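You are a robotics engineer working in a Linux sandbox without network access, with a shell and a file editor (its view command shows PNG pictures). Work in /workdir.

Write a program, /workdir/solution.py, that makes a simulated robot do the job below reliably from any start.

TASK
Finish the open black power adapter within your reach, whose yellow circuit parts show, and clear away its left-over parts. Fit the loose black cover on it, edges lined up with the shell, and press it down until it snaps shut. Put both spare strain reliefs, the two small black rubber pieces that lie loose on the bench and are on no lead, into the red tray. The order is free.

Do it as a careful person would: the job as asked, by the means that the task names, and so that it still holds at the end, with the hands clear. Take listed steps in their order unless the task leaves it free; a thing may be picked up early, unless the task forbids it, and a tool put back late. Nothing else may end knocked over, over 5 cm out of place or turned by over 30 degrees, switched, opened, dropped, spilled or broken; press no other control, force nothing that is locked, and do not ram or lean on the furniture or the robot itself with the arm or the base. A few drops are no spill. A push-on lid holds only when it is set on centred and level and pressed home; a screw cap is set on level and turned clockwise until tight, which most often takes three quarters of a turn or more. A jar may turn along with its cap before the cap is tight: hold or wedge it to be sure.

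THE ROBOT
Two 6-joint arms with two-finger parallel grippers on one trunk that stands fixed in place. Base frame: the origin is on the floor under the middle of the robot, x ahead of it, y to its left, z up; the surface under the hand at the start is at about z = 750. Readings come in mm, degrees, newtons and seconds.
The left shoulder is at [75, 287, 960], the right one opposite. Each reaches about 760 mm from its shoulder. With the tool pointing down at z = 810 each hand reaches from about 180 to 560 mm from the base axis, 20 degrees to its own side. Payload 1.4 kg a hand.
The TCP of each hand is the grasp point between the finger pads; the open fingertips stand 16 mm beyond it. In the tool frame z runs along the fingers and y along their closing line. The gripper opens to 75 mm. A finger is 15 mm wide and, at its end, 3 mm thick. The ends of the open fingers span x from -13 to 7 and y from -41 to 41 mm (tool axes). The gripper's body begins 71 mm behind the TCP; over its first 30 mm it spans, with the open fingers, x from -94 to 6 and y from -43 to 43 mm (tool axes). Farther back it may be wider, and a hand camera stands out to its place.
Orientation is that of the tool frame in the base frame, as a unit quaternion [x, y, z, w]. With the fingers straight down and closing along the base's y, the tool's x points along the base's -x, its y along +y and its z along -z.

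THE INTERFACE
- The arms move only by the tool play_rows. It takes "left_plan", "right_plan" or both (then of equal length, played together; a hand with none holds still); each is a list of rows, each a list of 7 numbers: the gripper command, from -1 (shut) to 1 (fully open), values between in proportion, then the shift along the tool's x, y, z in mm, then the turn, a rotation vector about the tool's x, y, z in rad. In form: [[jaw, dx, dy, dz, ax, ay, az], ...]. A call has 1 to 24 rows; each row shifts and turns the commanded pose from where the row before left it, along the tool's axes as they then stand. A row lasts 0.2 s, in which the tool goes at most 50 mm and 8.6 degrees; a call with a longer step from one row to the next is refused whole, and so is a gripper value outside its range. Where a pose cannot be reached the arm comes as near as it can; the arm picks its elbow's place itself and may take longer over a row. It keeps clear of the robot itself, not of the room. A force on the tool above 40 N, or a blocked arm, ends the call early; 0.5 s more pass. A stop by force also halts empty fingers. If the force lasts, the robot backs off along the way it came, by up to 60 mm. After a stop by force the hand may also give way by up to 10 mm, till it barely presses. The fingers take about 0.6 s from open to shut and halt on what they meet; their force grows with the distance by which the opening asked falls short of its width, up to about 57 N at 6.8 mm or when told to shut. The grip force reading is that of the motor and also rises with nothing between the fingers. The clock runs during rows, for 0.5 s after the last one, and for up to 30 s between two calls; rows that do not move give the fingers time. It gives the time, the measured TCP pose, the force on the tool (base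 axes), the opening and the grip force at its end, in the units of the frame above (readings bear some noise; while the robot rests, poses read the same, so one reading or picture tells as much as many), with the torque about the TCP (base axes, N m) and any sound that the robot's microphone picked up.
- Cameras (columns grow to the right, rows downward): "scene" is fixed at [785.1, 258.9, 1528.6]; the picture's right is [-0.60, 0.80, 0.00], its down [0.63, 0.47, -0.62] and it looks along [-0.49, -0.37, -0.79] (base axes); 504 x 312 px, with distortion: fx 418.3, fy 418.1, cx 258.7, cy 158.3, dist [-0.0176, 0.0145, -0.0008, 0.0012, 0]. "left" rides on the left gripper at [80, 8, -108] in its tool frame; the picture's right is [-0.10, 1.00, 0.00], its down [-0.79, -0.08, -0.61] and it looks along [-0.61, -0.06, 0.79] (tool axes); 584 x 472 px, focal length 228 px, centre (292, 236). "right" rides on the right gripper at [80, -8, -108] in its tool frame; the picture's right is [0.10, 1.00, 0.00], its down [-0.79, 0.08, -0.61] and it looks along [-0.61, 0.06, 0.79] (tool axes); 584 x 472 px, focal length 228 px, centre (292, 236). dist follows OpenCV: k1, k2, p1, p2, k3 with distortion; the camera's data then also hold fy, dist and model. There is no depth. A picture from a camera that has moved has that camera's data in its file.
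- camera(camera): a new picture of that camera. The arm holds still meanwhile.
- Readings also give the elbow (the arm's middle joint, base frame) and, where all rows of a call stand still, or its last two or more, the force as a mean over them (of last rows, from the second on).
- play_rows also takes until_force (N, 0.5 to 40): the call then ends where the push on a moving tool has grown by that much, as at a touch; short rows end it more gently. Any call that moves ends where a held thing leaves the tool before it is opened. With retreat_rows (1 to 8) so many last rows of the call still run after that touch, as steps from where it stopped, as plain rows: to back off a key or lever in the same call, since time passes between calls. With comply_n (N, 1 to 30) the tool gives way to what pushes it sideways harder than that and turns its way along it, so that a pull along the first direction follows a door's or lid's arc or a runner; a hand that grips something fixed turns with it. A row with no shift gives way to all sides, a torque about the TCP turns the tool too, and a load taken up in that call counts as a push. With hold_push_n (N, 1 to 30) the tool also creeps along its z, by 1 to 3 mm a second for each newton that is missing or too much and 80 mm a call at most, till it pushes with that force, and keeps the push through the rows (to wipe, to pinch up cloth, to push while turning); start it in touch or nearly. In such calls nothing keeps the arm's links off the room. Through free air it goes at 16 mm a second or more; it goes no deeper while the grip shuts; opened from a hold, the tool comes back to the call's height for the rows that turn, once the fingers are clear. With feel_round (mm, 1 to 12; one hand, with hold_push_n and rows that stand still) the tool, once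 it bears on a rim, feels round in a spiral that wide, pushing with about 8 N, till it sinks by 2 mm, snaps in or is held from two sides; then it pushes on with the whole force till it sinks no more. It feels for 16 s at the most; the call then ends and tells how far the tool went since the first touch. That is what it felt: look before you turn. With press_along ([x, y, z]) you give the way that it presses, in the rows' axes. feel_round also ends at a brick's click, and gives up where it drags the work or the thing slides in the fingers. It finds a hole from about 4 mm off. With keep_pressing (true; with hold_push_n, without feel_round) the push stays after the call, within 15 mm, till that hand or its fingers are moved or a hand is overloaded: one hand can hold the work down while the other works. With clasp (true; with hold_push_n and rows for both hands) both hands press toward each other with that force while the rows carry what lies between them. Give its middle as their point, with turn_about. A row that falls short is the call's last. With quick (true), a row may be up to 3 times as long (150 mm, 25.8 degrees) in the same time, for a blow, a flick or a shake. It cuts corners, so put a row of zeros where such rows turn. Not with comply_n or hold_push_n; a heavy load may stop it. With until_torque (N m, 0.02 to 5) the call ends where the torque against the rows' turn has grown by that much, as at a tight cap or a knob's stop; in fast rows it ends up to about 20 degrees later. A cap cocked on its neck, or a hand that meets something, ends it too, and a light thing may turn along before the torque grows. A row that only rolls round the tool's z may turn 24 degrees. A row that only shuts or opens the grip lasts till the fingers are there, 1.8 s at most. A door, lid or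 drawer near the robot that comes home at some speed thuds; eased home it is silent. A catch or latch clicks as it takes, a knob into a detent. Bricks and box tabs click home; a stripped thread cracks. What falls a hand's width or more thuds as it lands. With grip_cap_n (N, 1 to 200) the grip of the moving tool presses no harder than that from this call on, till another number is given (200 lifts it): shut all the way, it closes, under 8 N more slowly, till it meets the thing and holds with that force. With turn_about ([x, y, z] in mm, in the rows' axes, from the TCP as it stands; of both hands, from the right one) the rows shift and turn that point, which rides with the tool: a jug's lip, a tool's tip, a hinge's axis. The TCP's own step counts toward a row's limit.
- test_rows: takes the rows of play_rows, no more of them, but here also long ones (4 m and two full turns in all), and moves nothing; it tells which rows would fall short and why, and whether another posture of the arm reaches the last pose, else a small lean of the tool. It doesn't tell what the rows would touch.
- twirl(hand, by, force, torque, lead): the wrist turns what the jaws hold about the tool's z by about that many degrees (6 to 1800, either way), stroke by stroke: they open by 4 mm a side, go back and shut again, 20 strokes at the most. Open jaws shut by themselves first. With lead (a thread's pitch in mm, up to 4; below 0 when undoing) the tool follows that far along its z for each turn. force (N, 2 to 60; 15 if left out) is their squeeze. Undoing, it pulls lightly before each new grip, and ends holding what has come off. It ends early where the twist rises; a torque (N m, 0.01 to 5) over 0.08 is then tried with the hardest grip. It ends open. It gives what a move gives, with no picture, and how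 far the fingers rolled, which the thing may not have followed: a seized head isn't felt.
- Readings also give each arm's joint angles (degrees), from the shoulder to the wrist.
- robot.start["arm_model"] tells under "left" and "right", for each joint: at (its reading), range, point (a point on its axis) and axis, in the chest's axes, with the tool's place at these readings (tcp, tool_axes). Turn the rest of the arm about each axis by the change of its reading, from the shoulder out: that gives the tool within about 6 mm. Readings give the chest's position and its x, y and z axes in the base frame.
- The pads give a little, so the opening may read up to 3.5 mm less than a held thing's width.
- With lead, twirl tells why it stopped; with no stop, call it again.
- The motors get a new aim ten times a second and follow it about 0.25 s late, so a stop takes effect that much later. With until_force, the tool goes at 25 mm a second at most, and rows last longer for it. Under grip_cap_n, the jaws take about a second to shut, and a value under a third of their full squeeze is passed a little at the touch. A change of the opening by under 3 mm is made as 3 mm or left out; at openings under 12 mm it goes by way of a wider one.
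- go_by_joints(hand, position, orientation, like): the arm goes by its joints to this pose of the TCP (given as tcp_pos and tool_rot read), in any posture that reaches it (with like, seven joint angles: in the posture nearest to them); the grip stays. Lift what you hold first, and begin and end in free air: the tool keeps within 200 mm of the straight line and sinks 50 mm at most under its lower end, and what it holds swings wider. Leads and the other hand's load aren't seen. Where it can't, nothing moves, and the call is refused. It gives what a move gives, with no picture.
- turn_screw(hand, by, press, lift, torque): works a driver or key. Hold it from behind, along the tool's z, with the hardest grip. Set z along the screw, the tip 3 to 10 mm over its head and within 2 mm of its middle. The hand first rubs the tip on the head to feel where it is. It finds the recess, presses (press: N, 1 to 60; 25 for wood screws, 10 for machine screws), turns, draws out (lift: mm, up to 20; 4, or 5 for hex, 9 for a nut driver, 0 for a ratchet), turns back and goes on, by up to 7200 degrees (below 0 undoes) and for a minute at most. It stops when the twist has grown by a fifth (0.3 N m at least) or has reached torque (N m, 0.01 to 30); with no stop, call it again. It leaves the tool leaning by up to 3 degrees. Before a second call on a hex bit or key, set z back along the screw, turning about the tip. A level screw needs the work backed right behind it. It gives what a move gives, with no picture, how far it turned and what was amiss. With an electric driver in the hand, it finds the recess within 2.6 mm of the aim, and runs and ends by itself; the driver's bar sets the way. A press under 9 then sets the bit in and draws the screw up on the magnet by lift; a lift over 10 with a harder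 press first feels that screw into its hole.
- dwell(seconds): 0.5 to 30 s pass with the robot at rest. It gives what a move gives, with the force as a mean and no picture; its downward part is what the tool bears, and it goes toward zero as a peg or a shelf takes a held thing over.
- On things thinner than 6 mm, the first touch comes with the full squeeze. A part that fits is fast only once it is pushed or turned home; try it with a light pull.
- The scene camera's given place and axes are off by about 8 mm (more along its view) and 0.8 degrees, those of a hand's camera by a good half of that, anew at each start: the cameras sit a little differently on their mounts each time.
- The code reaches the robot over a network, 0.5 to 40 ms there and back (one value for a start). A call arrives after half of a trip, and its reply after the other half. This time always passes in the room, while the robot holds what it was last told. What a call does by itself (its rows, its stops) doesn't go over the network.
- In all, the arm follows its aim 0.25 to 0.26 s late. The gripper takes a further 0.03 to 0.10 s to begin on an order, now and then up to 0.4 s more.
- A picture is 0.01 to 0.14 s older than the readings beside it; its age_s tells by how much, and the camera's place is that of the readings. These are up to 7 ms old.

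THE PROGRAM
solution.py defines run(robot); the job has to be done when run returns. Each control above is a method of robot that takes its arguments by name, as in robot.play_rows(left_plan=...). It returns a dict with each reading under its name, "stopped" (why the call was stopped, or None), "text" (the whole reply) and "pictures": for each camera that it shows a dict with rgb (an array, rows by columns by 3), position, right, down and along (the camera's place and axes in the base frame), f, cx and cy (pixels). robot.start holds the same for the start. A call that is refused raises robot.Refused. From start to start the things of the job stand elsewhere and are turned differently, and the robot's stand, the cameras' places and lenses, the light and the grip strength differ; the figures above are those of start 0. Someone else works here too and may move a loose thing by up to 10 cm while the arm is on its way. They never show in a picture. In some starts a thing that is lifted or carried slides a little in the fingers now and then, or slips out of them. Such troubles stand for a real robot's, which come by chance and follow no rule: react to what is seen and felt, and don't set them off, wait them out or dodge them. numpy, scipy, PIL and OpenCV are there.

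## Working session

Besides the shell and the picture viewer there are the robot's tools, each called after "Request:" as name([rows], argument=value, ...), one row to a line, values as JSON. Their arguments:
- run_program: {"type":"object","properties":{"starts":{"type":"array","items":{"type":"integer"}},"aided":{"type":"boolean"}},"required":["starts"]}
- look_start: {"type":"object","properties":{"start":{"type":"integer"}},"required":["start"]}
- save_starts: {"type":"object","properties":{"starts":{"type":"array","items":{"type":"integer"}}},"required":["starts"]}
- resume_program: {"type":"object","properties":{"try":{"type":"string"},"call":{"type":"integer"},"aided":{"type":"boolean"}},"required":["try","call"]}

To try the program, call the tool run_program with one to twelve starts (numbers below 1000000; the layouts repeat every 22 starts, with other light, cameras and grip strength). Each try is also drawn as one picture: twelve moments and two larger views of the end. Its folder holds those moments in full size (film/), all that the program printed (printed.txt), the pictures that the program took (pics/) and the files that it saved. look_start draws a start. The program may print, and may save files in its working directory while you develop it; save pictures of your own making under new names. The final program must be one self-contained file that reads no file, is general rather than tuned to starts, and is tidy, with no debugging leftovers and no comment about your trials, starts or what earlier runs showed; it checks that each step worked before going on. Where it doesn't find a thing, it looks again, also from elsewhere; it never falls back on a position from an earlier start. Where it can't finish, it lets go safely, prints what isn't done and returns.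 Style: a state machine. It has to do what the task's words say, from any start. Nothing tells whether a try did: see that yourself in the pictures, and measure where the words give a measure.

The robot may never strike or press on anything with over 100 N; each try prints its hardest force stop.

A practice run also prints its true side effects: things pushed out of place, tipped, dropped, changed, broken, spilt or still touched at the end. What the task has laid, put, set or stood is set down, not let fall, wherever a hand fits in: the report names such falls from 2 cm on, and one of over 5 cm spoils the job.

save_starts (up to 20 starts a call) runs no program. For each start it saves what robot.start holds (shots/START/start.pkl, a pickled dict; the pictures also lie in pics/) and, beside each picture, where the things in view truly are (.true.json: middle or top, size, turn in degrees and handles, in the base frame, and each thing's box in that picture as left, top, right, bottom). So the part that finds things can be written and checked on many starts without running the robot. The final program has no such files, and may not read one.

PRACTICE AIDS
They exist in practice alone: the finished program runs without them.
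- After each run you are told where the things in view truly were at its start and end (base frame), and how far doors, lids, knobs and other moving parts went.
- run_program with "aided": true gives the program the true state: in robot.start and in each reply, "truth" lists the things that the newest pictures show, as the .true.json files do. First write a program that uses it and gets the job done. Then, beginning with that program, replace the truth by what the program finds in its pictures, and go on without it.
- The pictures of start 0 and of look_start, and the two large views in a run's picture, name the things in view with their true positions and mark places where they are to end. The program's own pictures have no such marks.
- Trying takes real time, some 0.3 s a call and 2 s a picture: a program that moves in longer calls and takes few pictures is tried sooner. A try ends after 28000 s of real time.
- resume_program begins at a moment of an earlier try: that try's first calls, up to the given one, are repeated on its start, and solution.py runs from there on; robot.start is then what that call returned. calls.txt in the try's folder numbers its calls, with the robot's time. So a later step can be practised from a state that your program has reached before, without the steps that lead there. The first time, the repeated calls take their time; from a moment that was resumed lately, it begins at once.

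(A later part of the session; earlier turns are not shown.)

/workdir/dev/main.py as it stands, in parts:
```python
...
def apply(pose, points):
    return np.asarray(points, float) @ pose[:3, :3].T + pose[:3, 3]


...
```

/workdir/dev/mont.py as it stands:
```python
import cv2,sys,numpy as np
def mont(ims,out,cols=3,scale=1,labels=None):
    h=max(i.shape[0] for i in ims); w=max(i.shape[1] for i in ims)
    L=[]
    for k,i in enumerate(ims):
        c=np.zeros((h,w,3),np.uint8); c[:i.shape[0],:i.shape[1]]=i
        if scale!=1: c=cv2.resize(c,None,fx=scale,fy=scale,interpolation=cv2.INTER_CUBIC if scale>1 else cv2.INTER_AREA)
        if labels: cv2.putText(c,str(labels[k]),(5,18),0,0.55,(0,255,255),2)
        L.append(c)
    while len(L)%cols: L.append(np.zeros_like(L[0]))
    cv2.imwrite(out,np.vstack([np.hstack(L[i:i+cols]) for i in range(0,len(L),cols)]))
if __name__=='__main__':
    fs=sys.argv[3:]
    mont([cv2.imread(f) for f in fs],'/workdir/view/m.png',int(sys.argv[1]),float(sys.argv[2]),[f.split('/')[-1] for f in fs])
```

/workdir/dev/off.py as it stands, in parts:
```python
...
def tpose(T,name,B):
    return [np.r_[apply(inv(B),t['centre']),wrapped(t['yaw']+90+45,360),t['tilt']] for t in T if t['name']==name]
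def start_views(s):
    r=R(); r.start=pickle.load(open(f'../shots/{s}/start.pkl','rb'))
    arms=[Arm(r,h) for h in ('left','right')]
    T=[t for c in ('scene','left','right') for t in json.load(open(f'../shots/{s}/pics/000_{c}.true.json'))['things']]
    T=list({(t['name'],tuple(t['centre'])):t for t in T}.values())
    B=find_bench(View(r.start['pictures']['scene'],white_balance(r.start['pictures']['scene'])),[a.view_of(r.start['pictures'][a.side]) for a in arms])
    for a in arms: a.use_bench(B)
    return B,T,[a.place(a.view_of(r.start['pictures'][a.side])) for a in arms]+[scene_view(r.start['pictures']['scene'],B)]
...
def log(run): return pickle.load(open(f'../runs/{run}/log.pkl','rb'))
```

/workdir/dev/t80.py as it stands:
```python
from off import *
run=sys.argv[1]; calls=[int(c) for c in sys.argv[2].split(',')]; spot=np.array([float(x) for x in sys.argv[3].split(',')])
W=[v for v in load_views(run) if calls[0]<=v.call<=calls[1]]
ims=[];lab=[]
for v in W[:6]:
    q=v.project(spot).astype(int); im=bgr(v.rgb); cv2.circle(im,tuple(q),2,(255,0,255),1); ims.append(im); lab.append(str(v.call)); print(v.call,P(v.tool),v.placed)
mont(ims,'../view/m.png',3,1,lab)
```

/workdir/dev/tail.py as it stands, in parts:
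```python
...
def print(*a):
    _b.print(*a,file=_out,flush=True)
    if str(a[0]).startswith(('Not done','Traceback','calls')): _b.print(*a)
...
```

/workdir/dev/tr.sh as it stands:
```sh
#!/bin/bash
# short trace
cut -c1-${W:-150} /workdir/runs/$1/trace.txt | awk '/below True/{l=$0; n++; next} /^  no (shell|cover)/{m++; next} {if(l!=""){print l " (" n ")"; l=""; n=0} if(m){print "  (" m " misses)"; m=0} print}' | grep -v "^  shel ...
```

```bash
cd /workdir/dev; python t80.py 081_start262 280,322 -156.7,85,754; python - <<'E'
from off import *
L=log('081_start262')
last=None
for i,(n,k,r) in enumerate(L):
    T=[(t['centre']) for t in r.get('truth') or [] if 'relief' in t['name'] and 'spare' in t['name']]
    if n=='camera' and 270<i<330: print(i,T)
print({t['name'] for t in L[0][2]['truth']})
for i in range(303,316): print(i,L[i][0],L[i][2].get('right_width'),L[i][2].get('right_ft_force'),L[i][2].get('right_tcp_pos'),L[i][2].get('stopped'),L[i][2].get('heard'))
E
```

```text
280 [ -58.6 -259.6  896.  -131.7  121.5    0.8] True
283 [-149.7   41.6  869.3 -125.9  102.7   27.2] True
287 [-162.    80.9  822.6  -73.   123.7   25.8] True
289 [-159.8   78.1  786.5  -73.1  122.9   25.9] True
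320 [-152.6   38.6  858.7 -126.   102.5   28.3] True
322 [-104.6   30.7  869.4 -121.8  107.7   25.8] True
271 [[376.0, 169.0, 754.0], [396.0, 12.0, 760.0]]
273 [[396.0, 12.0, 760.0]]
276 [[376.0, 169.0, 754.0], [396.0, 12.0, 760.0]]
278 [[376.0, 169.0, 754.0], [396.0, 12.0, 760.0]]
280 [[376.0, 169.0, 754.0], [396.0, 12.0, 760.0]]
283 [[376.0, 169.0, 754.0], [396.0, 12.0, 760.0]]
287 [[376.0, 169.0, 754.0], [396.0, 12.0, 760.0]]
289 [[376.0, 169.0, 754.0], [396.0, 12.0, 760.0]]
320 [[453.0, 206.0, 754.0], [396.0, 12.0, 760.0]]
322 [[453.0, 206.0, 754.0], [396.0, 12.0, 760.0]]
324 [[453.0, 206.0, 754.0], [396.0, 12.0, 760.0]]
328 [[396.0, 12.0, 760.0]]
{'white rag', 'red reject tray', 'coiled lead', 'plug lead', 'adapter cover', 'closed power adapter', 'barrel plug', 'strain relief', 'spare strain relief', 'output lead'}
303 play_rows 23.4 [-2.3, -4.1, 0.8] [359.0, 168.0, 784.9] None None
304 play_rows 23.4 [-2.1, -2.7, 0.8] [358.8, 168.5, 782.5] None None
305 play_rows 23.4 [-1.6, -3.2, 1.2] [357.4, 168.7, 779.3] None None
306 play_rows 23.4 [-0.6, -0.1, 2.1] [358.2, 167.5, 778.1] None None
307 play_rows 23.4 [-0.1, -0.9, 2.7] [357.7, 167.3, 774.4] None None
308 play_rows 23.4 [-0.1, 0.6, 2.5] [357.1, 168.4, 772.5] None None
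309 play_rows 23.4 [-1.3, 1.4, 4.5] [357.8, 166.9, 770.0] None None
310 play_rows 23.4 [-1.5, -0.5, 4.8] [357.3, 167.3, 769.5] None None
311 play_rows 23.4 [-4.9, -8.8, 3.9] [357.4, 167.0, 769.1] None None
312 play_rows 23.6 [-1.0, -2.1, 5.7] [357.4, 167.1, 769.2] None None
313 play_rows 23.4 [0.2, 0.4, 1.1] [358.0, 166.8, 770.6] None None
314 play_rows 0.0 [-0.9, 0.7, -0.2] [357.8, 166.8, 770.6] None None
315 play_rows 22.9 [-0.2, -0.7, 0.1] [357.6, 166.9, 770.6] None None
```

View /workdir/view/m.png

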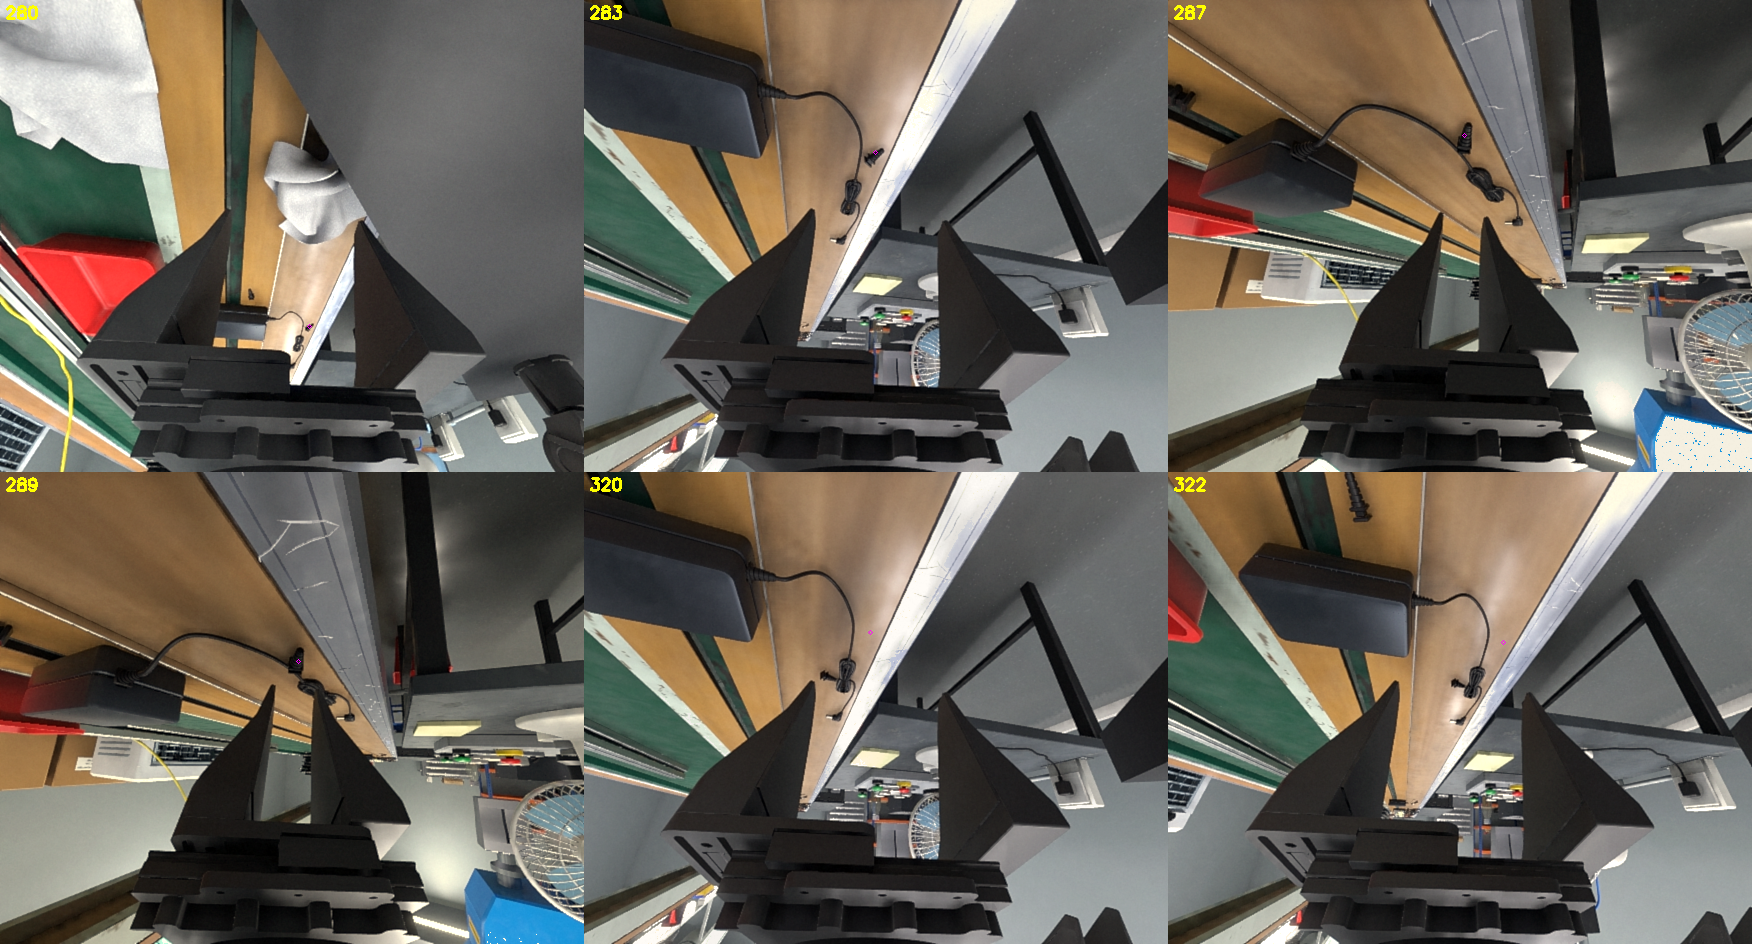

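```bash
cd /workdir; grep -l "left the tool" runs/*/trace.txt runs/*/printed.txt runs/*/calls.txt 2>/dev/null | cut -d/ -f2 | sort -u | tr '\n' ' '; echo; ls -d runs/0[67]* runs/08* | wc -l; for r in $(grep -l "left the tool" runs/*/trace.txt | cut -d/ -f2); do echo "$r: $(grep -B3 "left the tool" runs/$r/trace.txt | grep "==\|left the" | cut -c1-52 | tr '\n' ' ' | sed 's/  */ /g')"; done; cd dev; cat > t82.py <<'E'
from off import *
for s in range(22):
    B,T,V=start_views(s)
    g=lambda n:[np.int32(p[[0,1,3]]).tolist() for p in tpose(T,n,B)]
    print(s,'tray',g('red reject tray'),'rel',[p[:2] for p in g('spare strain relief')],'ad',g('closed power adapter'),'cov',g('adapter cover'),'shoulders',np.int32(apply(inv(B),[[75,287,0],[75,-287,0]])[:,:2]).tolist())
E
timeout 500 python t82.py
```

```text
028_start3 081_start257 081_start259 
43
081_start257:  #263 play_rows: stopped in row 2 (right hand): th #301 play_rows: stopped in row 3 (right hand): th 
081_start259: == line_up_cover #318 #320 play_rows: stopped in row 6 (left hand): the 
0 tray [[158, -48, 0]] rel [[-176, -75], [-23, -146]] ad [[-16, 3, 2]] cov [[-13, 98, 0]] shoulders [[-500, -104], [-87, -503]]
1 tray [[150, -65, 177]] rel [[-106, -116], [-26, -145]] ad [[-19, -51, 2]] cov [[-16, 44, 0]] shoulders [[-555, -150], [-150, -555]]
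2 tray [[198, 82, 2]] rel [[-93, -71], [86, -88]] ad [[5, 25, 2]] cov [[10, 120, 0]] shoulders [[-479, -74], [-74, -479]]
3 tray [[168, -69, 12]] rel [[-79, -157], [32, -152]] ad [[-10, 9, 2]] cov [[-5, 104, 0]] shoulders [[-495, -90], [-90, -495]]
4 tray [[149, 21, 7]] rel [[-195, 35], [-56, -42]] ad [[-26, 43, 2]] cov [[-23, 137, 0]] shoulders [[-460, -63], [-47, -462]]
5 tray [[176, -97, -8]] rel [[-169, -47], [62, -73]] ad [[-8, 11, 2]] cov [[-5, 106, 0]] shoulders [[-492, -96], [-79, -495]]
6 tray [[166, 67, -9]] rel [[-180, 99], [55, -10]] ad [[-8, 108, 2]] cov [[-3, 203, 0]] shoulders [[-447, -33], [-48, -445]]
7 tray [[150, -113, 2]] rel [[-183, -69], [39, -288]] ad [[-11, -92, 2]] cov [[-7, 2, 0]] shoulders [[-547, -142], [-142, -547]]
8 tray [[140, 42, 0]] rel [[-167, -134], [19, -148]] ad [[-24, 44, 2]] cov [[-20, 139, 0]] shoulders [[-459, -54], [-54, -459]]
9 tray [[143, -144, 5]] rel [[-96, -101], [-47, -100]] ad [[-24, -4, 2]] cov [[-20, 89, 0]] shoulders [[-559, -154], [-154, -559]]
10 tray [[147, -90, 1]] rel [[-156, -2], [21, -143]] ad [[-14, 5, 2]] cov [[-9, 100, 0]] shoulders [[-499, -94], [-94, -499]]
11 tray [[168, 61, 0]] rel [[-145, -28], [68, 79]] ad [[-6, 113, 2]] cov [[-4, 208, 0]] shoulders [[-440, -42], [-27, -441]]
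12 tray [[171, 12, 7]] rel [[-4, -39], [-53, -33]] ad [[-16, 52, 2]] cov [[-12, 147, 0]] shoulders [[-451, -46], [-46, -451]]
13 tray [[175, -53, 0]] rel [[-110, -118], [-58, -110]] ad [[-17, 2, 2]] cov [[-11, 97, 0]] shoulders [[-555, -137], [-156, -550]]
14 tray [[159, -52, 2]] rel [[-124, -282], [22, -219]] ad [[-23, -104, 2]] cov [[-19, -9, 0]] shoulders [[-559, -154], [-154, -559]]
15 tray [[159, -32, -179]] rel [[15, -71], [41, -36]] ad [[-6, 63, 2]] cov [[-1, 157, 0]] shoulders [[-491, -86], [-86, -491]]
16 tray [[165, 5, 0]] rel [[-109, 5], [68, -32]] ad [[-8, 60, 2]] cov [[-4, 155, 0]] shoulders [[-443, -38], [-38, -443]]
17 tray [[160, -24, -179]] rel [[-114, -48], [-28, -16]] ad [[-3, 65, 2]] cov [[2, 159, 0]] shoulders [[-491, -75], [-92, -488]]
18 tray [[187, -28, -176]] rel [[-146, -120], [-14, -69]] ad [[-2, 17, 2]] cov [[2, 112, 0]] shoulders [[-487, -82], [-82, -487]]
19 tray [[157, 52, 179]] rel [[-95, 75], [59, -76]] ad [[-4, 112, 2]] cov [[0, 207, 0]] shoulders [[-443, -29], [-44, -442]]
20 tray [[163, -14, 1]] rel [[-164, 76], [-38, -21]] ad [[-24, 44, 2]] cov [[-20, 139, 0]] shoulders [[-459, -54], [-54, -459]]
21 tray [[168, -139, -91]] rel [[-115, -126], [14, -150]] ad [[-22, 47, 2]] cov [[-17, 141, 0]] shoulders [[-507, -102], [-102, -507]]
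```

```bash
cd /workdir/dev; python - <<'E'
from off import *
for run,side,cs in (('081_start257','right',(263,301)),('081_start259','left',(320,))):
    L=log(run)
    for c in cs:
        for i in range(c-5,c+1):
            n,k,r=L[i]; print(i,n,len(k.get(side+'_plan',[])),r.get('clock'),r.get(side+'_tcp_pos'),r.get(side+'_width'),r.get('heard'))
        print()
E
grep -n "left the tool" -B3 ../runs/028_start3/calls.txt ../runs/028_start3/printed.txt | cut -c1-200 | head; W=120 ./tr.sh 081_start257 300 | sed -n '/check_tray/,$p' | grep "==\|relief\|plan\|stopped" | tr '\n' ';' | cut -c1-1500
```

```text
258 play_rows 1 278.0 [444.7, -65.2, 772.4] 37.4 None
259 play_rows 1 278.8 [444.6, -64.2, 772.7] 37.4 None
260 play_rows 1 279.5 [444.9, -64.5, 772.6] 37.4 None
261 play_rows 1 280.3 [445.0, -64.5, 773.2] 37.4 None
262 play_rows 3 283.4 [445.7, -63.6, 774.7] 5.9 None
263 play_rows 5 285.1 [443.0, -64.2, 778.3] 0.0 None

296 play_rows 1 321.9 [439.3, -69.2, 770.8] 35.9 None
297 play_rows 1 322.6 [438.9, -69.0, 770.6] 36.1 None
298 play_rows 1 323.4 [439.1, -69.3, 770.5] 36.1 None
299 play_rows 1 324.1 [439.0, -69.1, 770.4] 35.9 None
300 play_rows 1 324.9 [438.8, -69.0, 771.4] 36.1 None
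301 play_rows 3 328.1 [441.6, -66.9, 773.2] 0.0 None

315 play_rows 1 276.9 [596.3, 121.9, 772.6] 74.8 None
316 play_rows 1 277.6 [596.4, 121.9, 772.7] 74.8 None
317 play_rows 3 279.4 [595.9, 122.2, 772.3] 57.5 None
318 camera 0 None None None None
319 play_rows 6 281.3 [592.4, 122.3, 814.4] 56.8 None
320 play_rows 7 284.2 [530.2, 68.9, 817.9] 0.0 None

../runs/028_start3/printed.txt-5-57.2
../runs/028_start3/printed.txt-6- shell [ 0.4  3.  -1.6] 0.86 tip [-41.6 -29.   19.6] ([[-34, -25, 19], [-31, -15, 9], [-48, -16, 17], [-40, -28, 21]], 22.0)
../runs/028_start3/printed.txt-7- shell [-0.  -0.  -0.3] 1.0 tip [-41.1 -38.   19.5] ([[-34, -25, 19], [-31, -15, 9], [-48, -16, 17], [-40, -28, 21]], 22.0)
../runs/028_start3/printed.txt:8:   #17 play_rows: stopped in row 3 (left hand): the held thing left the tool; the commanded pose is now the measured one
== check_tray #163;== find_relief #167;  relief True (31.0 -47.9 760.0 y1.0);== grip_relief #174;  plan lean 0 open 26 skew -180;== place_relief #204;== check_tray #224;== find_relief #228;  relief True (10.0 -86.1 753.0 y76.1);== grip_relief #235;  plan lean 0 open 37 skew -80;   #263 play_rows: stopped in row 2 (right hand): the held thing left the tool; the commanded pose is now the measured o;== find_relief #265;  relief True (5.9 -92.5 753.0 y-97.7);== grip_relief #269;  plan lean 0 open 36 skew -90;   #301 play_rows: stopped in row 3 (right hand): the held thing left the tool; the commanded pose is now the measured o;== find_relief #303;  relief True (10.5 -96.9 753.0 y84.8);== grip_relief #307;  plan lean 0 open 37 skew -84;== place_relief #336;== check_tray #353;
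```

```bash
cd /workdir; sed -n 1,260p src/b_vision.py
```

```text
# ---------------------------------------------------------------- pictures

def sample(image, pixels):
    pixels = np.asarray(pixels, np.float32)
    grid = pixels.reshape(-1, pixels.shape[-2], 2)
    values = cv2.remap(image, grid[..., 0], grid[..., 1], cv2.INTER_LINEAR, borderMode=cv2.BORDER_REPLICATE)
    return values.reshape(pixels.shape[:-1] + image.shape[2:])


def disk(size):
    return cv2.getStructuringElement(cv2.MORPH_ELLIPSE, (size, size))


def grown(mask, margin):
    return cv2.dilate(mask.astype(np.uint8), disk(2 * margin + 1)) > 0


def opened(mask, size):
    return cv2.morphologyEx(mask.astype(np.uint8), cv2.MORPH_OPEN, disk(size)) > 0


def closed(mask, size):
    return cv2.morphologyEx(mask.astype(np.uint8), cv2.MORPH_CLOSE, disk(size)) > 0


def ramp(value, low, high):
    return np.clip((value - low) / (high - low), 0, 1)


def woodiness(rgb):
    r, g, b = np.moveaxis(rgb, -1, 0) + 1
    hue = (g - b) / np.maximum(r - b, 1)
    return ramp((r - b) / (r + b), 0.06, 0.14) * ramp(hue, 0.2, 0.3) * ramp(hue, 0.95, 0.85) * ramp(r, 50, 70)


def redness(rgb):
    r, g, b = np.moveaxis(rgb, -1, 0)
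    return ramp((r - np.maximum(1.3 * g, b)) / (r + 20), 0.15, 0.35)


def white_balance(picture):
    """The gains that undo a camera's colour cast: the commonest colour in a view of the room is grey."""
    colours = cv2.GaussianBlur(np.float32(picture["rgb"]), (0, 0), 1.5).reshape(-1, 3)
    colours = np.log(colours[(colours.min(axis=1) > 15) & (colours.max(axis=1) < 250)])
    bins = np.arange(-1.215, 1.22, 0.03)
    counts = np.histogram2d(colours[:, 0] - colours[:, 1], colours[:, 2] - colours[:, 1], bins)[0]
    red, blue = bins[list(np.unravel_index(cv2.GaussianBlur(counts, (0, 0), 1).argmax(), counts.shape))] + 0.015
    return np.exp([-red, 0, 0.04 - blue])


class View:
    """A picture, the pose of its camera, and the pixels that the hand hides."""

    def __init__(self, picture, gains=1.0):
        self.rgb = np.float32(picture["rgb"] * gains)
        glaring = picture["rgb"][..., 2] > 252
        self.rgb[glaring] = self.rgb[glaring].max(axis=1, keepdims=True)
        self.regain(1)
        self.focal = picture["f"]
        self.centre = np.array([picture["cx"], picture["cy"]]) - 0.5
        axes = np.array([picture["right"], picture["down"], picture["along"]], float).T
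        self.pose = frame(Rotation.from_matrix(axes).as_matrix(), picture["position"])
        self.hidden = np.zeros(self.rgb.shape[:2], np.uint8)
        self.near_tray = grown(opened(redness(self.rgb) > 0.5, 7), 7)
        self.placed = False

    def regain(self, gains):
        self.rgb = np.float32(self.rgb * gains)
        r, g, b = np.moveaxis(self.rgb, -1, 0)
        self.warmth = r - b
        # Low on black things alone, also where they shine.
        self.lightness = 0.65 * (r + np.maximum(r - b, 0) + np.maximum(2 * g - r - b, 0))

    @property
    def middle(self):
        """The y along the bench about which the camera sees it."""
        eye, axis = self.pose[:3, 3], self.pose[:3, 2]
        return np.clip(eye[1] + axis[1] * (eye[2] - BOARD_Z) / max(-axis[2], 0.5), -150, 150)

    def balance(self):
        """Give the boards their usual colour."""
        spots = box((-55, -40, -25, 25, 45, 65), self.middle + np.arange(-300, 300, 10), [BOARD_Z])
        pixels = self.project(spots)
        colours = sample(self.rgb, pixels)[self.shows(pixels)]
        colours = colours[woodiness(colours) > 0.5]
        if len(colours) > 20:
            self.regain(BOARD_COLOUR / np.median(colours, axis=0))

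    def project(self, points, pose=None):
        pose = self.pose if pose is None else pose
        local = (points - pose[:3, 3]) @ pose[:3, :3]
        return self.focal * local[..., :2] / np.maximum(local[..., 2:], 1.0) + self.centre

    def rays(self, pixels):
        return np.c_[(pixels - self.centre) / self.focal, np.ones(len(pixels))] @ self.pose[:3, :3].T

    def silhouette(self, points, margin=0):
        """Mask of a convex thing, grown by margin pixels."""
        mask = np.zeros_like(self.hidden)
        pixels = np.clip(self.project(points), -5000, 5000)
        cv2.fillConvexPoly(mask, cv2.convexHull(np.round(pixels).astype(np.int32)), 1)
        return cv2.dilate(mask, disk(2 * margin + 1)) if margin else mask

    def shows(self, pixels, also_hidden=0):
        rows, columns = self.hidden.shape
        u, v = np.moveaxis(np.round(np.clip(pixels, -9, 9999)).astype(int), -1, 0)
        inside = (u > 2) & (u < columns - 3) & (v > 2) & (v < rows - 3)
        hidden = self.hidden | also_hidden
        return inside & (hidden[np.clip(v, 0, rows - 1), np.clip(u, 0, columns - 1)] == 0)

    def downward_pixels(self):
        """A thin grid of the free pixels that look down, and their rays."""
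        rows, columns = self.hidden.shape
        pixels = np.mgrid[6:columns:7, 6:rows:6].reshape(2, -1).T
        rays = self.rays(pixels)
        keep = self.shows(pixels, self.near_tray) & (rays[:, 2] < -0.3 * norm(rays, axis=1))
        return pixels[keep], rays[keep]


class TopView:
    """A picture redrawn on a level plane, one pixel a mm; rows run along x."""

    def __init__(self, view, height, xs=(-220, 220), ys=(-400, 330)):
        self.origin, self.height, self.eye = np.array([xs[0], ys[0]]), height, view.pose[:3, 3]
        self.x, self.y = np.mgrid[xs[0]:xs[1], ys[0]:ys[1]]
        points = np.dstack([self.x, self.y, np.full(self.x.shape, height)])
        self.pixels = view.project(points)
        self.distance = norm(points - self.eye, axis=2)
        self.valid = view.shows(self.pixels) & (self.eye[2] - height > 0.3 * self.distance)
        self.rgb = sample(view.rgb, self.pixels)

    def at_height(self, points, height):
        """Where the lines of sight through these points come to that height."""
        return self.eye + (points - self.eye) * (height - self.eye[2]) / (points[..., 2:] - self.eye[2])

    def behind(self, image, points):
        """The values of an image of this plane where these points show in it."""
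        return sample(np.float32(image), (self.at_height(points, self.height)[..., :2] - self.origin)[..., ::-1])

    def blobs(self, mask):
        """The points (x, y) of each connected part of the mask, the largest first."""
        count, labels = cv2.connectedComponents((mask & self.valid).astype(np.uint8))
        cells = np.argwhere(labels)
        owner = labels[cells[:, 0], cells[:, 1]]
        return sorted((cells[owner == k] + self.origin for k in range(1, count)), key=len, reverse=True)


# ----------------------------------------------------------- model fitting

GLOW = 0.2      # pixels by which a bright ground eats into a dark thing


def search(score, spread, rounds=10, count=250):
    """The step, of about that spread, with the highest score (cross-entropy method)."""
    random = np.random.default_rng(0)
    spread = np.asarray(spread, float)
    mean, shape = np.zeros(len(spread)), np.eye(len(spread))
    for _ in range(rounds):
        trials = random.multivariate_normal(mean, shape, count)
        best = trials[np.argsort(-score(trials * spread))[:count // 10]]
        shape = 0.7 * (best - mean).T @ (best - mean) / len(best) + 0.15 * shape
        mean = best.mean(axis=0)
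    return mean * spread


def robust_fit(residuals, step, spread, scale):
    """Gauss-Newton on residuals in pixels, with a prior of that spread about zero."""
    free = np.flatnonzero(spread)
    prior = (1.5 / np.asarray(spread, float)[free]) ** 2
    step = np.array(step, float)
    for _ in range(4):
        error = residuals(step)
        slope = np.stack([residuals(step + 1e-3 * np.eye(len(step))[k]) - error for k in free], axis=1) / 1e-3
        weighted = slope.T / (1 + (error / scale) ** 2) ** 2
        step[free] -= np.linalg.solve(weighted @ slope + np.diag(prior), weighted @ error + prior * step[free])
    return step


def steepest_rise(image, pixels, normals, reach):
    """Where the image rises most along each normal, and by how much."""
    if not len(pixels):
        return pixels, np.zeros(0)
    offsets = np.arange(-reach - 1.5, reach + 1.6, 0.5)
    lines = pixels[:, None] + offsets[:, None] * normals[:, None]
    across = (normals[:, ::-1] * [-1, 1])[:, None]
    profile = sum(sample(image, lines + k * across) for k in (-1, 0, 1)) / 3
    rise, offsets = profile[:, 4:] - profile[:, :-4], offsets[3:-3]
    peak = np.argmax(rise[:, 1:-1] * (1 - 0.3 * (offsets / reach) ** 2), axis=1)
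    before, top, after = (rise[np.arange(len(peak)), peak + k] for k in range(3))
    shift = offsets[peak] + 0.5 * np.clip(0.5 * (before - after) / np.minimum(before - 2 * top + after, -1e-6), -1, 1)
    return pixels + shift[:, None] * normals, top


def outline(view, shape, pose, spacing=1.5):
    """Points of a convex shape that lie on its outline in the view, and the outward normals."""
    pixels = view.project(apply(pose, shape))
    first = cv2.convexHull(pixels.astype(np.float32), returnPoints=False)[:, 0]
    second = np.roll(first, -1)
    sides = pixels[second] - pixels[first]
    ends = np.r_[0, np.cumsum(norm(sides, axis=1))]
    places = np.linspace(0, ends[-1], int(np.clip(ends[-1] / spacing, 3, 400)), endpoint=False)
    side = np.searchsorted(ends, places, "right") - 1
    length = np.diff(ends)[side, None]
    share = (places - ends[side])[:, None] / length
    normals = sides[side, ::-1] * [1, -1] / length
    normals *= np.sign(np.sum(normals * (pixels[first[side]] - pixels.mean(axis=0))))
    return shape[first[side]] * (1 - share) + shape[second[side]] * share, normals


def align_outline(view, image, points, normals, pose, spread):
    """Coarse: the pose near the given one at which the image is brighter just outside the outline."""
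    soft = cv2.GaussianBlur(image, (0, 0), 1.2)
    arms = points @ pose[:3, :3].T

    def contrast(steps):
        pixels = view.project(arms @ turn(steps[:, 3:]).transpose(0, 2, 1) + pose[:3, 3] + steps[:, None, :3])
        rise = sample(soft, pixels + 2 * normals) - sample(soft, pixels - 2 * normals)
        return np.clip(rise, -30, 70).mean(axis=1)

    return nudged(pose, search(contrast, spread))


def line_normals(view, points, along, toward):
    """The pixels of points on lines that run along one direction, and their normals toward another."""
    pixels = view.project(points)
    normals = (view.project(points + along) - pixels)[:, ::-1] * [-1, 1]
    normals /= norm(normals, axis=1)[:, None] + 1e-9
    return pixels, normals * np.sign(np.sum(normals * (view.project(points + toward) - pixels), axis=1))[:, None]


def fit_shape(view, shape, pose, spread, coarse=None, hidden=0, image=None):
    """Fit a dark convex thing by its outline; gives its pose and the share of its visible outline that lies on an edge."""
    image = view.lightness if image is None else image

    def visible_outline(at):
        points, normals = outline(view, shape, at)
        seen = view.shows(view.project(apply(at, points)), hidden)
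        return points[seen], normals[seen]

    if len(visible_outline(pose)[0]) < 12:
        return pose, 0.0
    if coarse is not None:
        pose = align_outline(view, image, *visible_outline(pose), pose, coarse)
    step = np.zeros(6)
    for reach in (4, 2.5, 2):
        points, normals = visible_outline(nudged(pose, step))
        edges, rise = steepest_rise(image, view.project(apply(nudged(pose, step), points)), normals, reach)
        clear = rise > 18
        if clear.sum() < 12:
            return pose, 0.0

        def residuals(trial):
            pixels = view.project(apply(nudged(pose, trial), points[clear]))
            return np.sum((pixels - edges[clear]) * normals[clear], axis=1) - GLOW

        step = robust_fit(residuals, step, spread, reach / 2.5)
    return nudged(pose, step), np.sum(abs(residuals(step)) < 1) / len(points)


# --------------------------------------------------------------- the bench
```

```bash
cd /workdir/dev; cp -r ../src ../src_081; cat ed.py; cat res.py xp.py xh.py xq.py q.sh build.sh
```

```text
class Ed:
    def __init__(s,p): s.p='/workdir/'+p; s.s=open(s.p).read()
    def rep(s,a,b):
        assert a in s.s,a
        s.s=s.s.replace(a,b); return s
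    def cut(s,a,b,new):
        i=s.s.index(a); j=s.s.index(b,i) if b else len(s.s); s.s=s.s[:i]+new+s.s[j:]; return s
    def __enter__(s): return s
    def __exit__(s,t,*a):
        if t is None: open(s.p,'w').write(s.s)
import glob as _glob
def resumed(robot,run,call=None):
    if call is None:
        clocks={int(l.split()[0]):float(l.split()[1]) for l in open(f'/workdir/runs/{run}/calls.txt') if l[0].isdigit()}
        calls=[int(f.split('state')[-1][:-4]) for f in _glob.glob(f'/workdir/runs/{run}/state*.pkl')]
        call=min(calls,key=lambda c:abs(clocks.get(c,0)-robot.start['clock']))
    name,J,A=_pickle.load(open(f'/workdir/runs/{run}/state{call}.pkl','rb')); print('resumed at',call,name)
    job=Job.__new__(Job); vars(job).update(J); job.robot=robot; arms=[]
    for d in A:
        a=Arm.__new__(Arm); vars(a).update(d); a.robot=robot; arms.append(a)
    job.left,job.right=arms; job.views={a:[] for a in arms}
    return job,getattr(job,name)
def press_test(job,forces=(10,20,25,29),dx=1):
    arm=job.left; robot=job.robot; arm.sounds.clear()
    mid=job.cover@flat(dx,0,19,0); mid=flat(*mid[:3,3],yaw_of(job.cover)); lean=arm.lean_for([mid],range(9,41,3))
    arm.set_opening(0,grip_cap_n=20); arm.move(tip_at(raised(mid,18),lean)); arm.creep(tip_at(raised(mid,8),lean),[1.5,1.5,2.5],2)
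    arm.feel_down(tip_at(raised(mid,-12),lean)); touch=arm.joints; arm.look(); print('  touch lean',lean,apply(inv(job.shell)@arm.pose,[6,0,16]),true_rel(job))
    for f in forces:
        r=arm.push(f,touch); robot.camera(camera='left')
        print('  push',f,r,'F',arm.force,arm.sounds,true_rel(job))
        if not r: break
    arm.push(0,touch); arm.rise(35); arm.set_opening(75); job.see_cover_on_shell(arm.look())
def shove(arm,force,joints):
    pose,slopes=arm.forward(joints)
    torques=force@slopes[:3]/np.radians(1)/1000
    return arm.play(arm.path_to(joints+torques/arm.STIFFNESS,3.0,straight=False),still=2)
def square(job):
    arm=job.left; job.shell[1,3]=job.cover[1,3]
    lean=arm.lean_for([raised(job.shell,30)],range(10,41,3)); grip=tip_at(job.shell@flat(-3,0,7,0),lean)
    arm.set_opening(75); arm.move(raised(grip,17),8)
    if arm.creep(grip,[3,1.2,1.5],1.2): arm.set_opening(0,grip_cap_n=25); arm.set_opening(75)
    arm.rise(50,10); job.see_cover_on_shell(arm.look())
def drag_test(job,x=None,sq=True,share=0.8,bias=0,f=7):
    arm=job.left; robot=job.robot; job.shell[2,3]+=bias
    if x is not None: seat_test(job,x,False)
    else: job.see_cover_on_shell(arm.look())
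    if sq: square(job)
    arm.sounds.clear()
    mid=job.cover@flat(-3,0,19,0); mid=flat(*mid[:3,3],yaw_of(job.cover)); lean=arm.lean_for([mid],range(9,41,3))
    arm.set_opening(0,grip_cap_n=20); arm.move(tip_at(raised(mid,18),lean)); arm.creep(tip_at(raised(mid,8),lean),[1.5,1.5,2.5],2)
    def tell(tag): robot.camera(camera='left'); print('  %s tip %s F %s %s %s'%(tag,apply(inv(job.shell)@arm.pose,[6,0,16]),arm.force,arm.sounds,true_rel(job)))
    arm.feel_down(tip_at(raised(mid,-12),lean)); touch=arm.joints; tell('touch %d'%lean)
    for s in (0.3,0.55,0.8,1.0):
        if s<=share: shove(arm,f*(s*mid[:3,0]-[0,0,1]),touch); tell('shove %.1f'%s)
    arm.relax(); arm.feel_down(raised(arm.pose,-12)); touch=arm.joints; tell('touch')
    for f in (10,20,25):
        r=arm.push(f,touch); tell('push %d'%f)
        if not r or arm.sounds: break
    arm.push(0,touch); arm.rise(35); arm.set_opening(75); job.see_cover_on_shell(arm.look())
def until(job,state,*ends):
    job.slid=False
    while state is not None and state.__name__ not in ends: state=state()
    print('  END',state and state.__name__,true_rel(job))
def press2(job,dx,dy,forces,hold=0):
    arm=job.left; robot=job.robot; arm.sounds.clear()
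    mid=flat(*job.cover[:3,3],yaw_of(job.cover))@flat(dx,dy,19,0); lean=arm.lean_for([mid],range(9,41,3))
    arm.set_opening(0,grip_cap_n=20); arm.move(tip_at(raised(mid,18),lean)); arm.creep(tip_at(raised(mid,8),lean),[1.5,1.5,2.5],2)
    arm.feel_down(tip_at(raised(mid,-12),lean)); touch=arm.joints; print('  touch',dx,dy,arm.sounds)
    for f in forces:
        r=arm.push(f,touch); robot.camera(camera='left')
        print('  push',f,r,'F',arm.force,arm.sounds,true_rel(job))
        if not r: break
    if hold: arm.play([],still=hold)
    arm.push(0,touch); arm.rise(35); arm.set_opening(75); print('  ',arm.sounds); job.see_cover_on_shell(arm.look())
    return arm.sounds[-1:]==['snap']
def seat_test(job,x,press=True):
    job.SEAT_X=x; arm=job.left; state=job.line_up_cover
    while state!=job.check_cover: state=state()
    job.see_cover_on_shell(arm.look())
    if press: press_test(job,(10,20,25))
def _run0(robot):
    Q=open('/workdir/dev/queue.txt').read().split('\n'); open('/workdir/dev/queue.txt','w').write('\n'.join(Q[1:]))
    run,code=Q[0].split(' ',1); print('EXP',Q[0]); job,state=resumed(robot,run); exec(code,globals(),dict(job=job,arm=job.left,state=state,robot=robot))
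#!/bin/bash
for r in "$@"; do cat /workdir/runs/${r}_start*/trace.txt | grep -v "^\[\|^==\|^resumed\|^calls\|feel True" | awk '/below/{l=$0; next} {if(l!=""){print l; l=""} print}' | sed 's/| adapter/|/; s/True //' | cut -c1-150; done
#!/bin/bash
# build.sh [tail file]
cd /workdir
cat src/[a-h]_*.py > dev/main.py
if [ -n "$1" ]; then cat dev/main.py dev/$1 dev/logtail.py > solution.py; else cp dev/main.py solution.py; fi
python3 -m py_compile solution.py && wc -l solution.py
```

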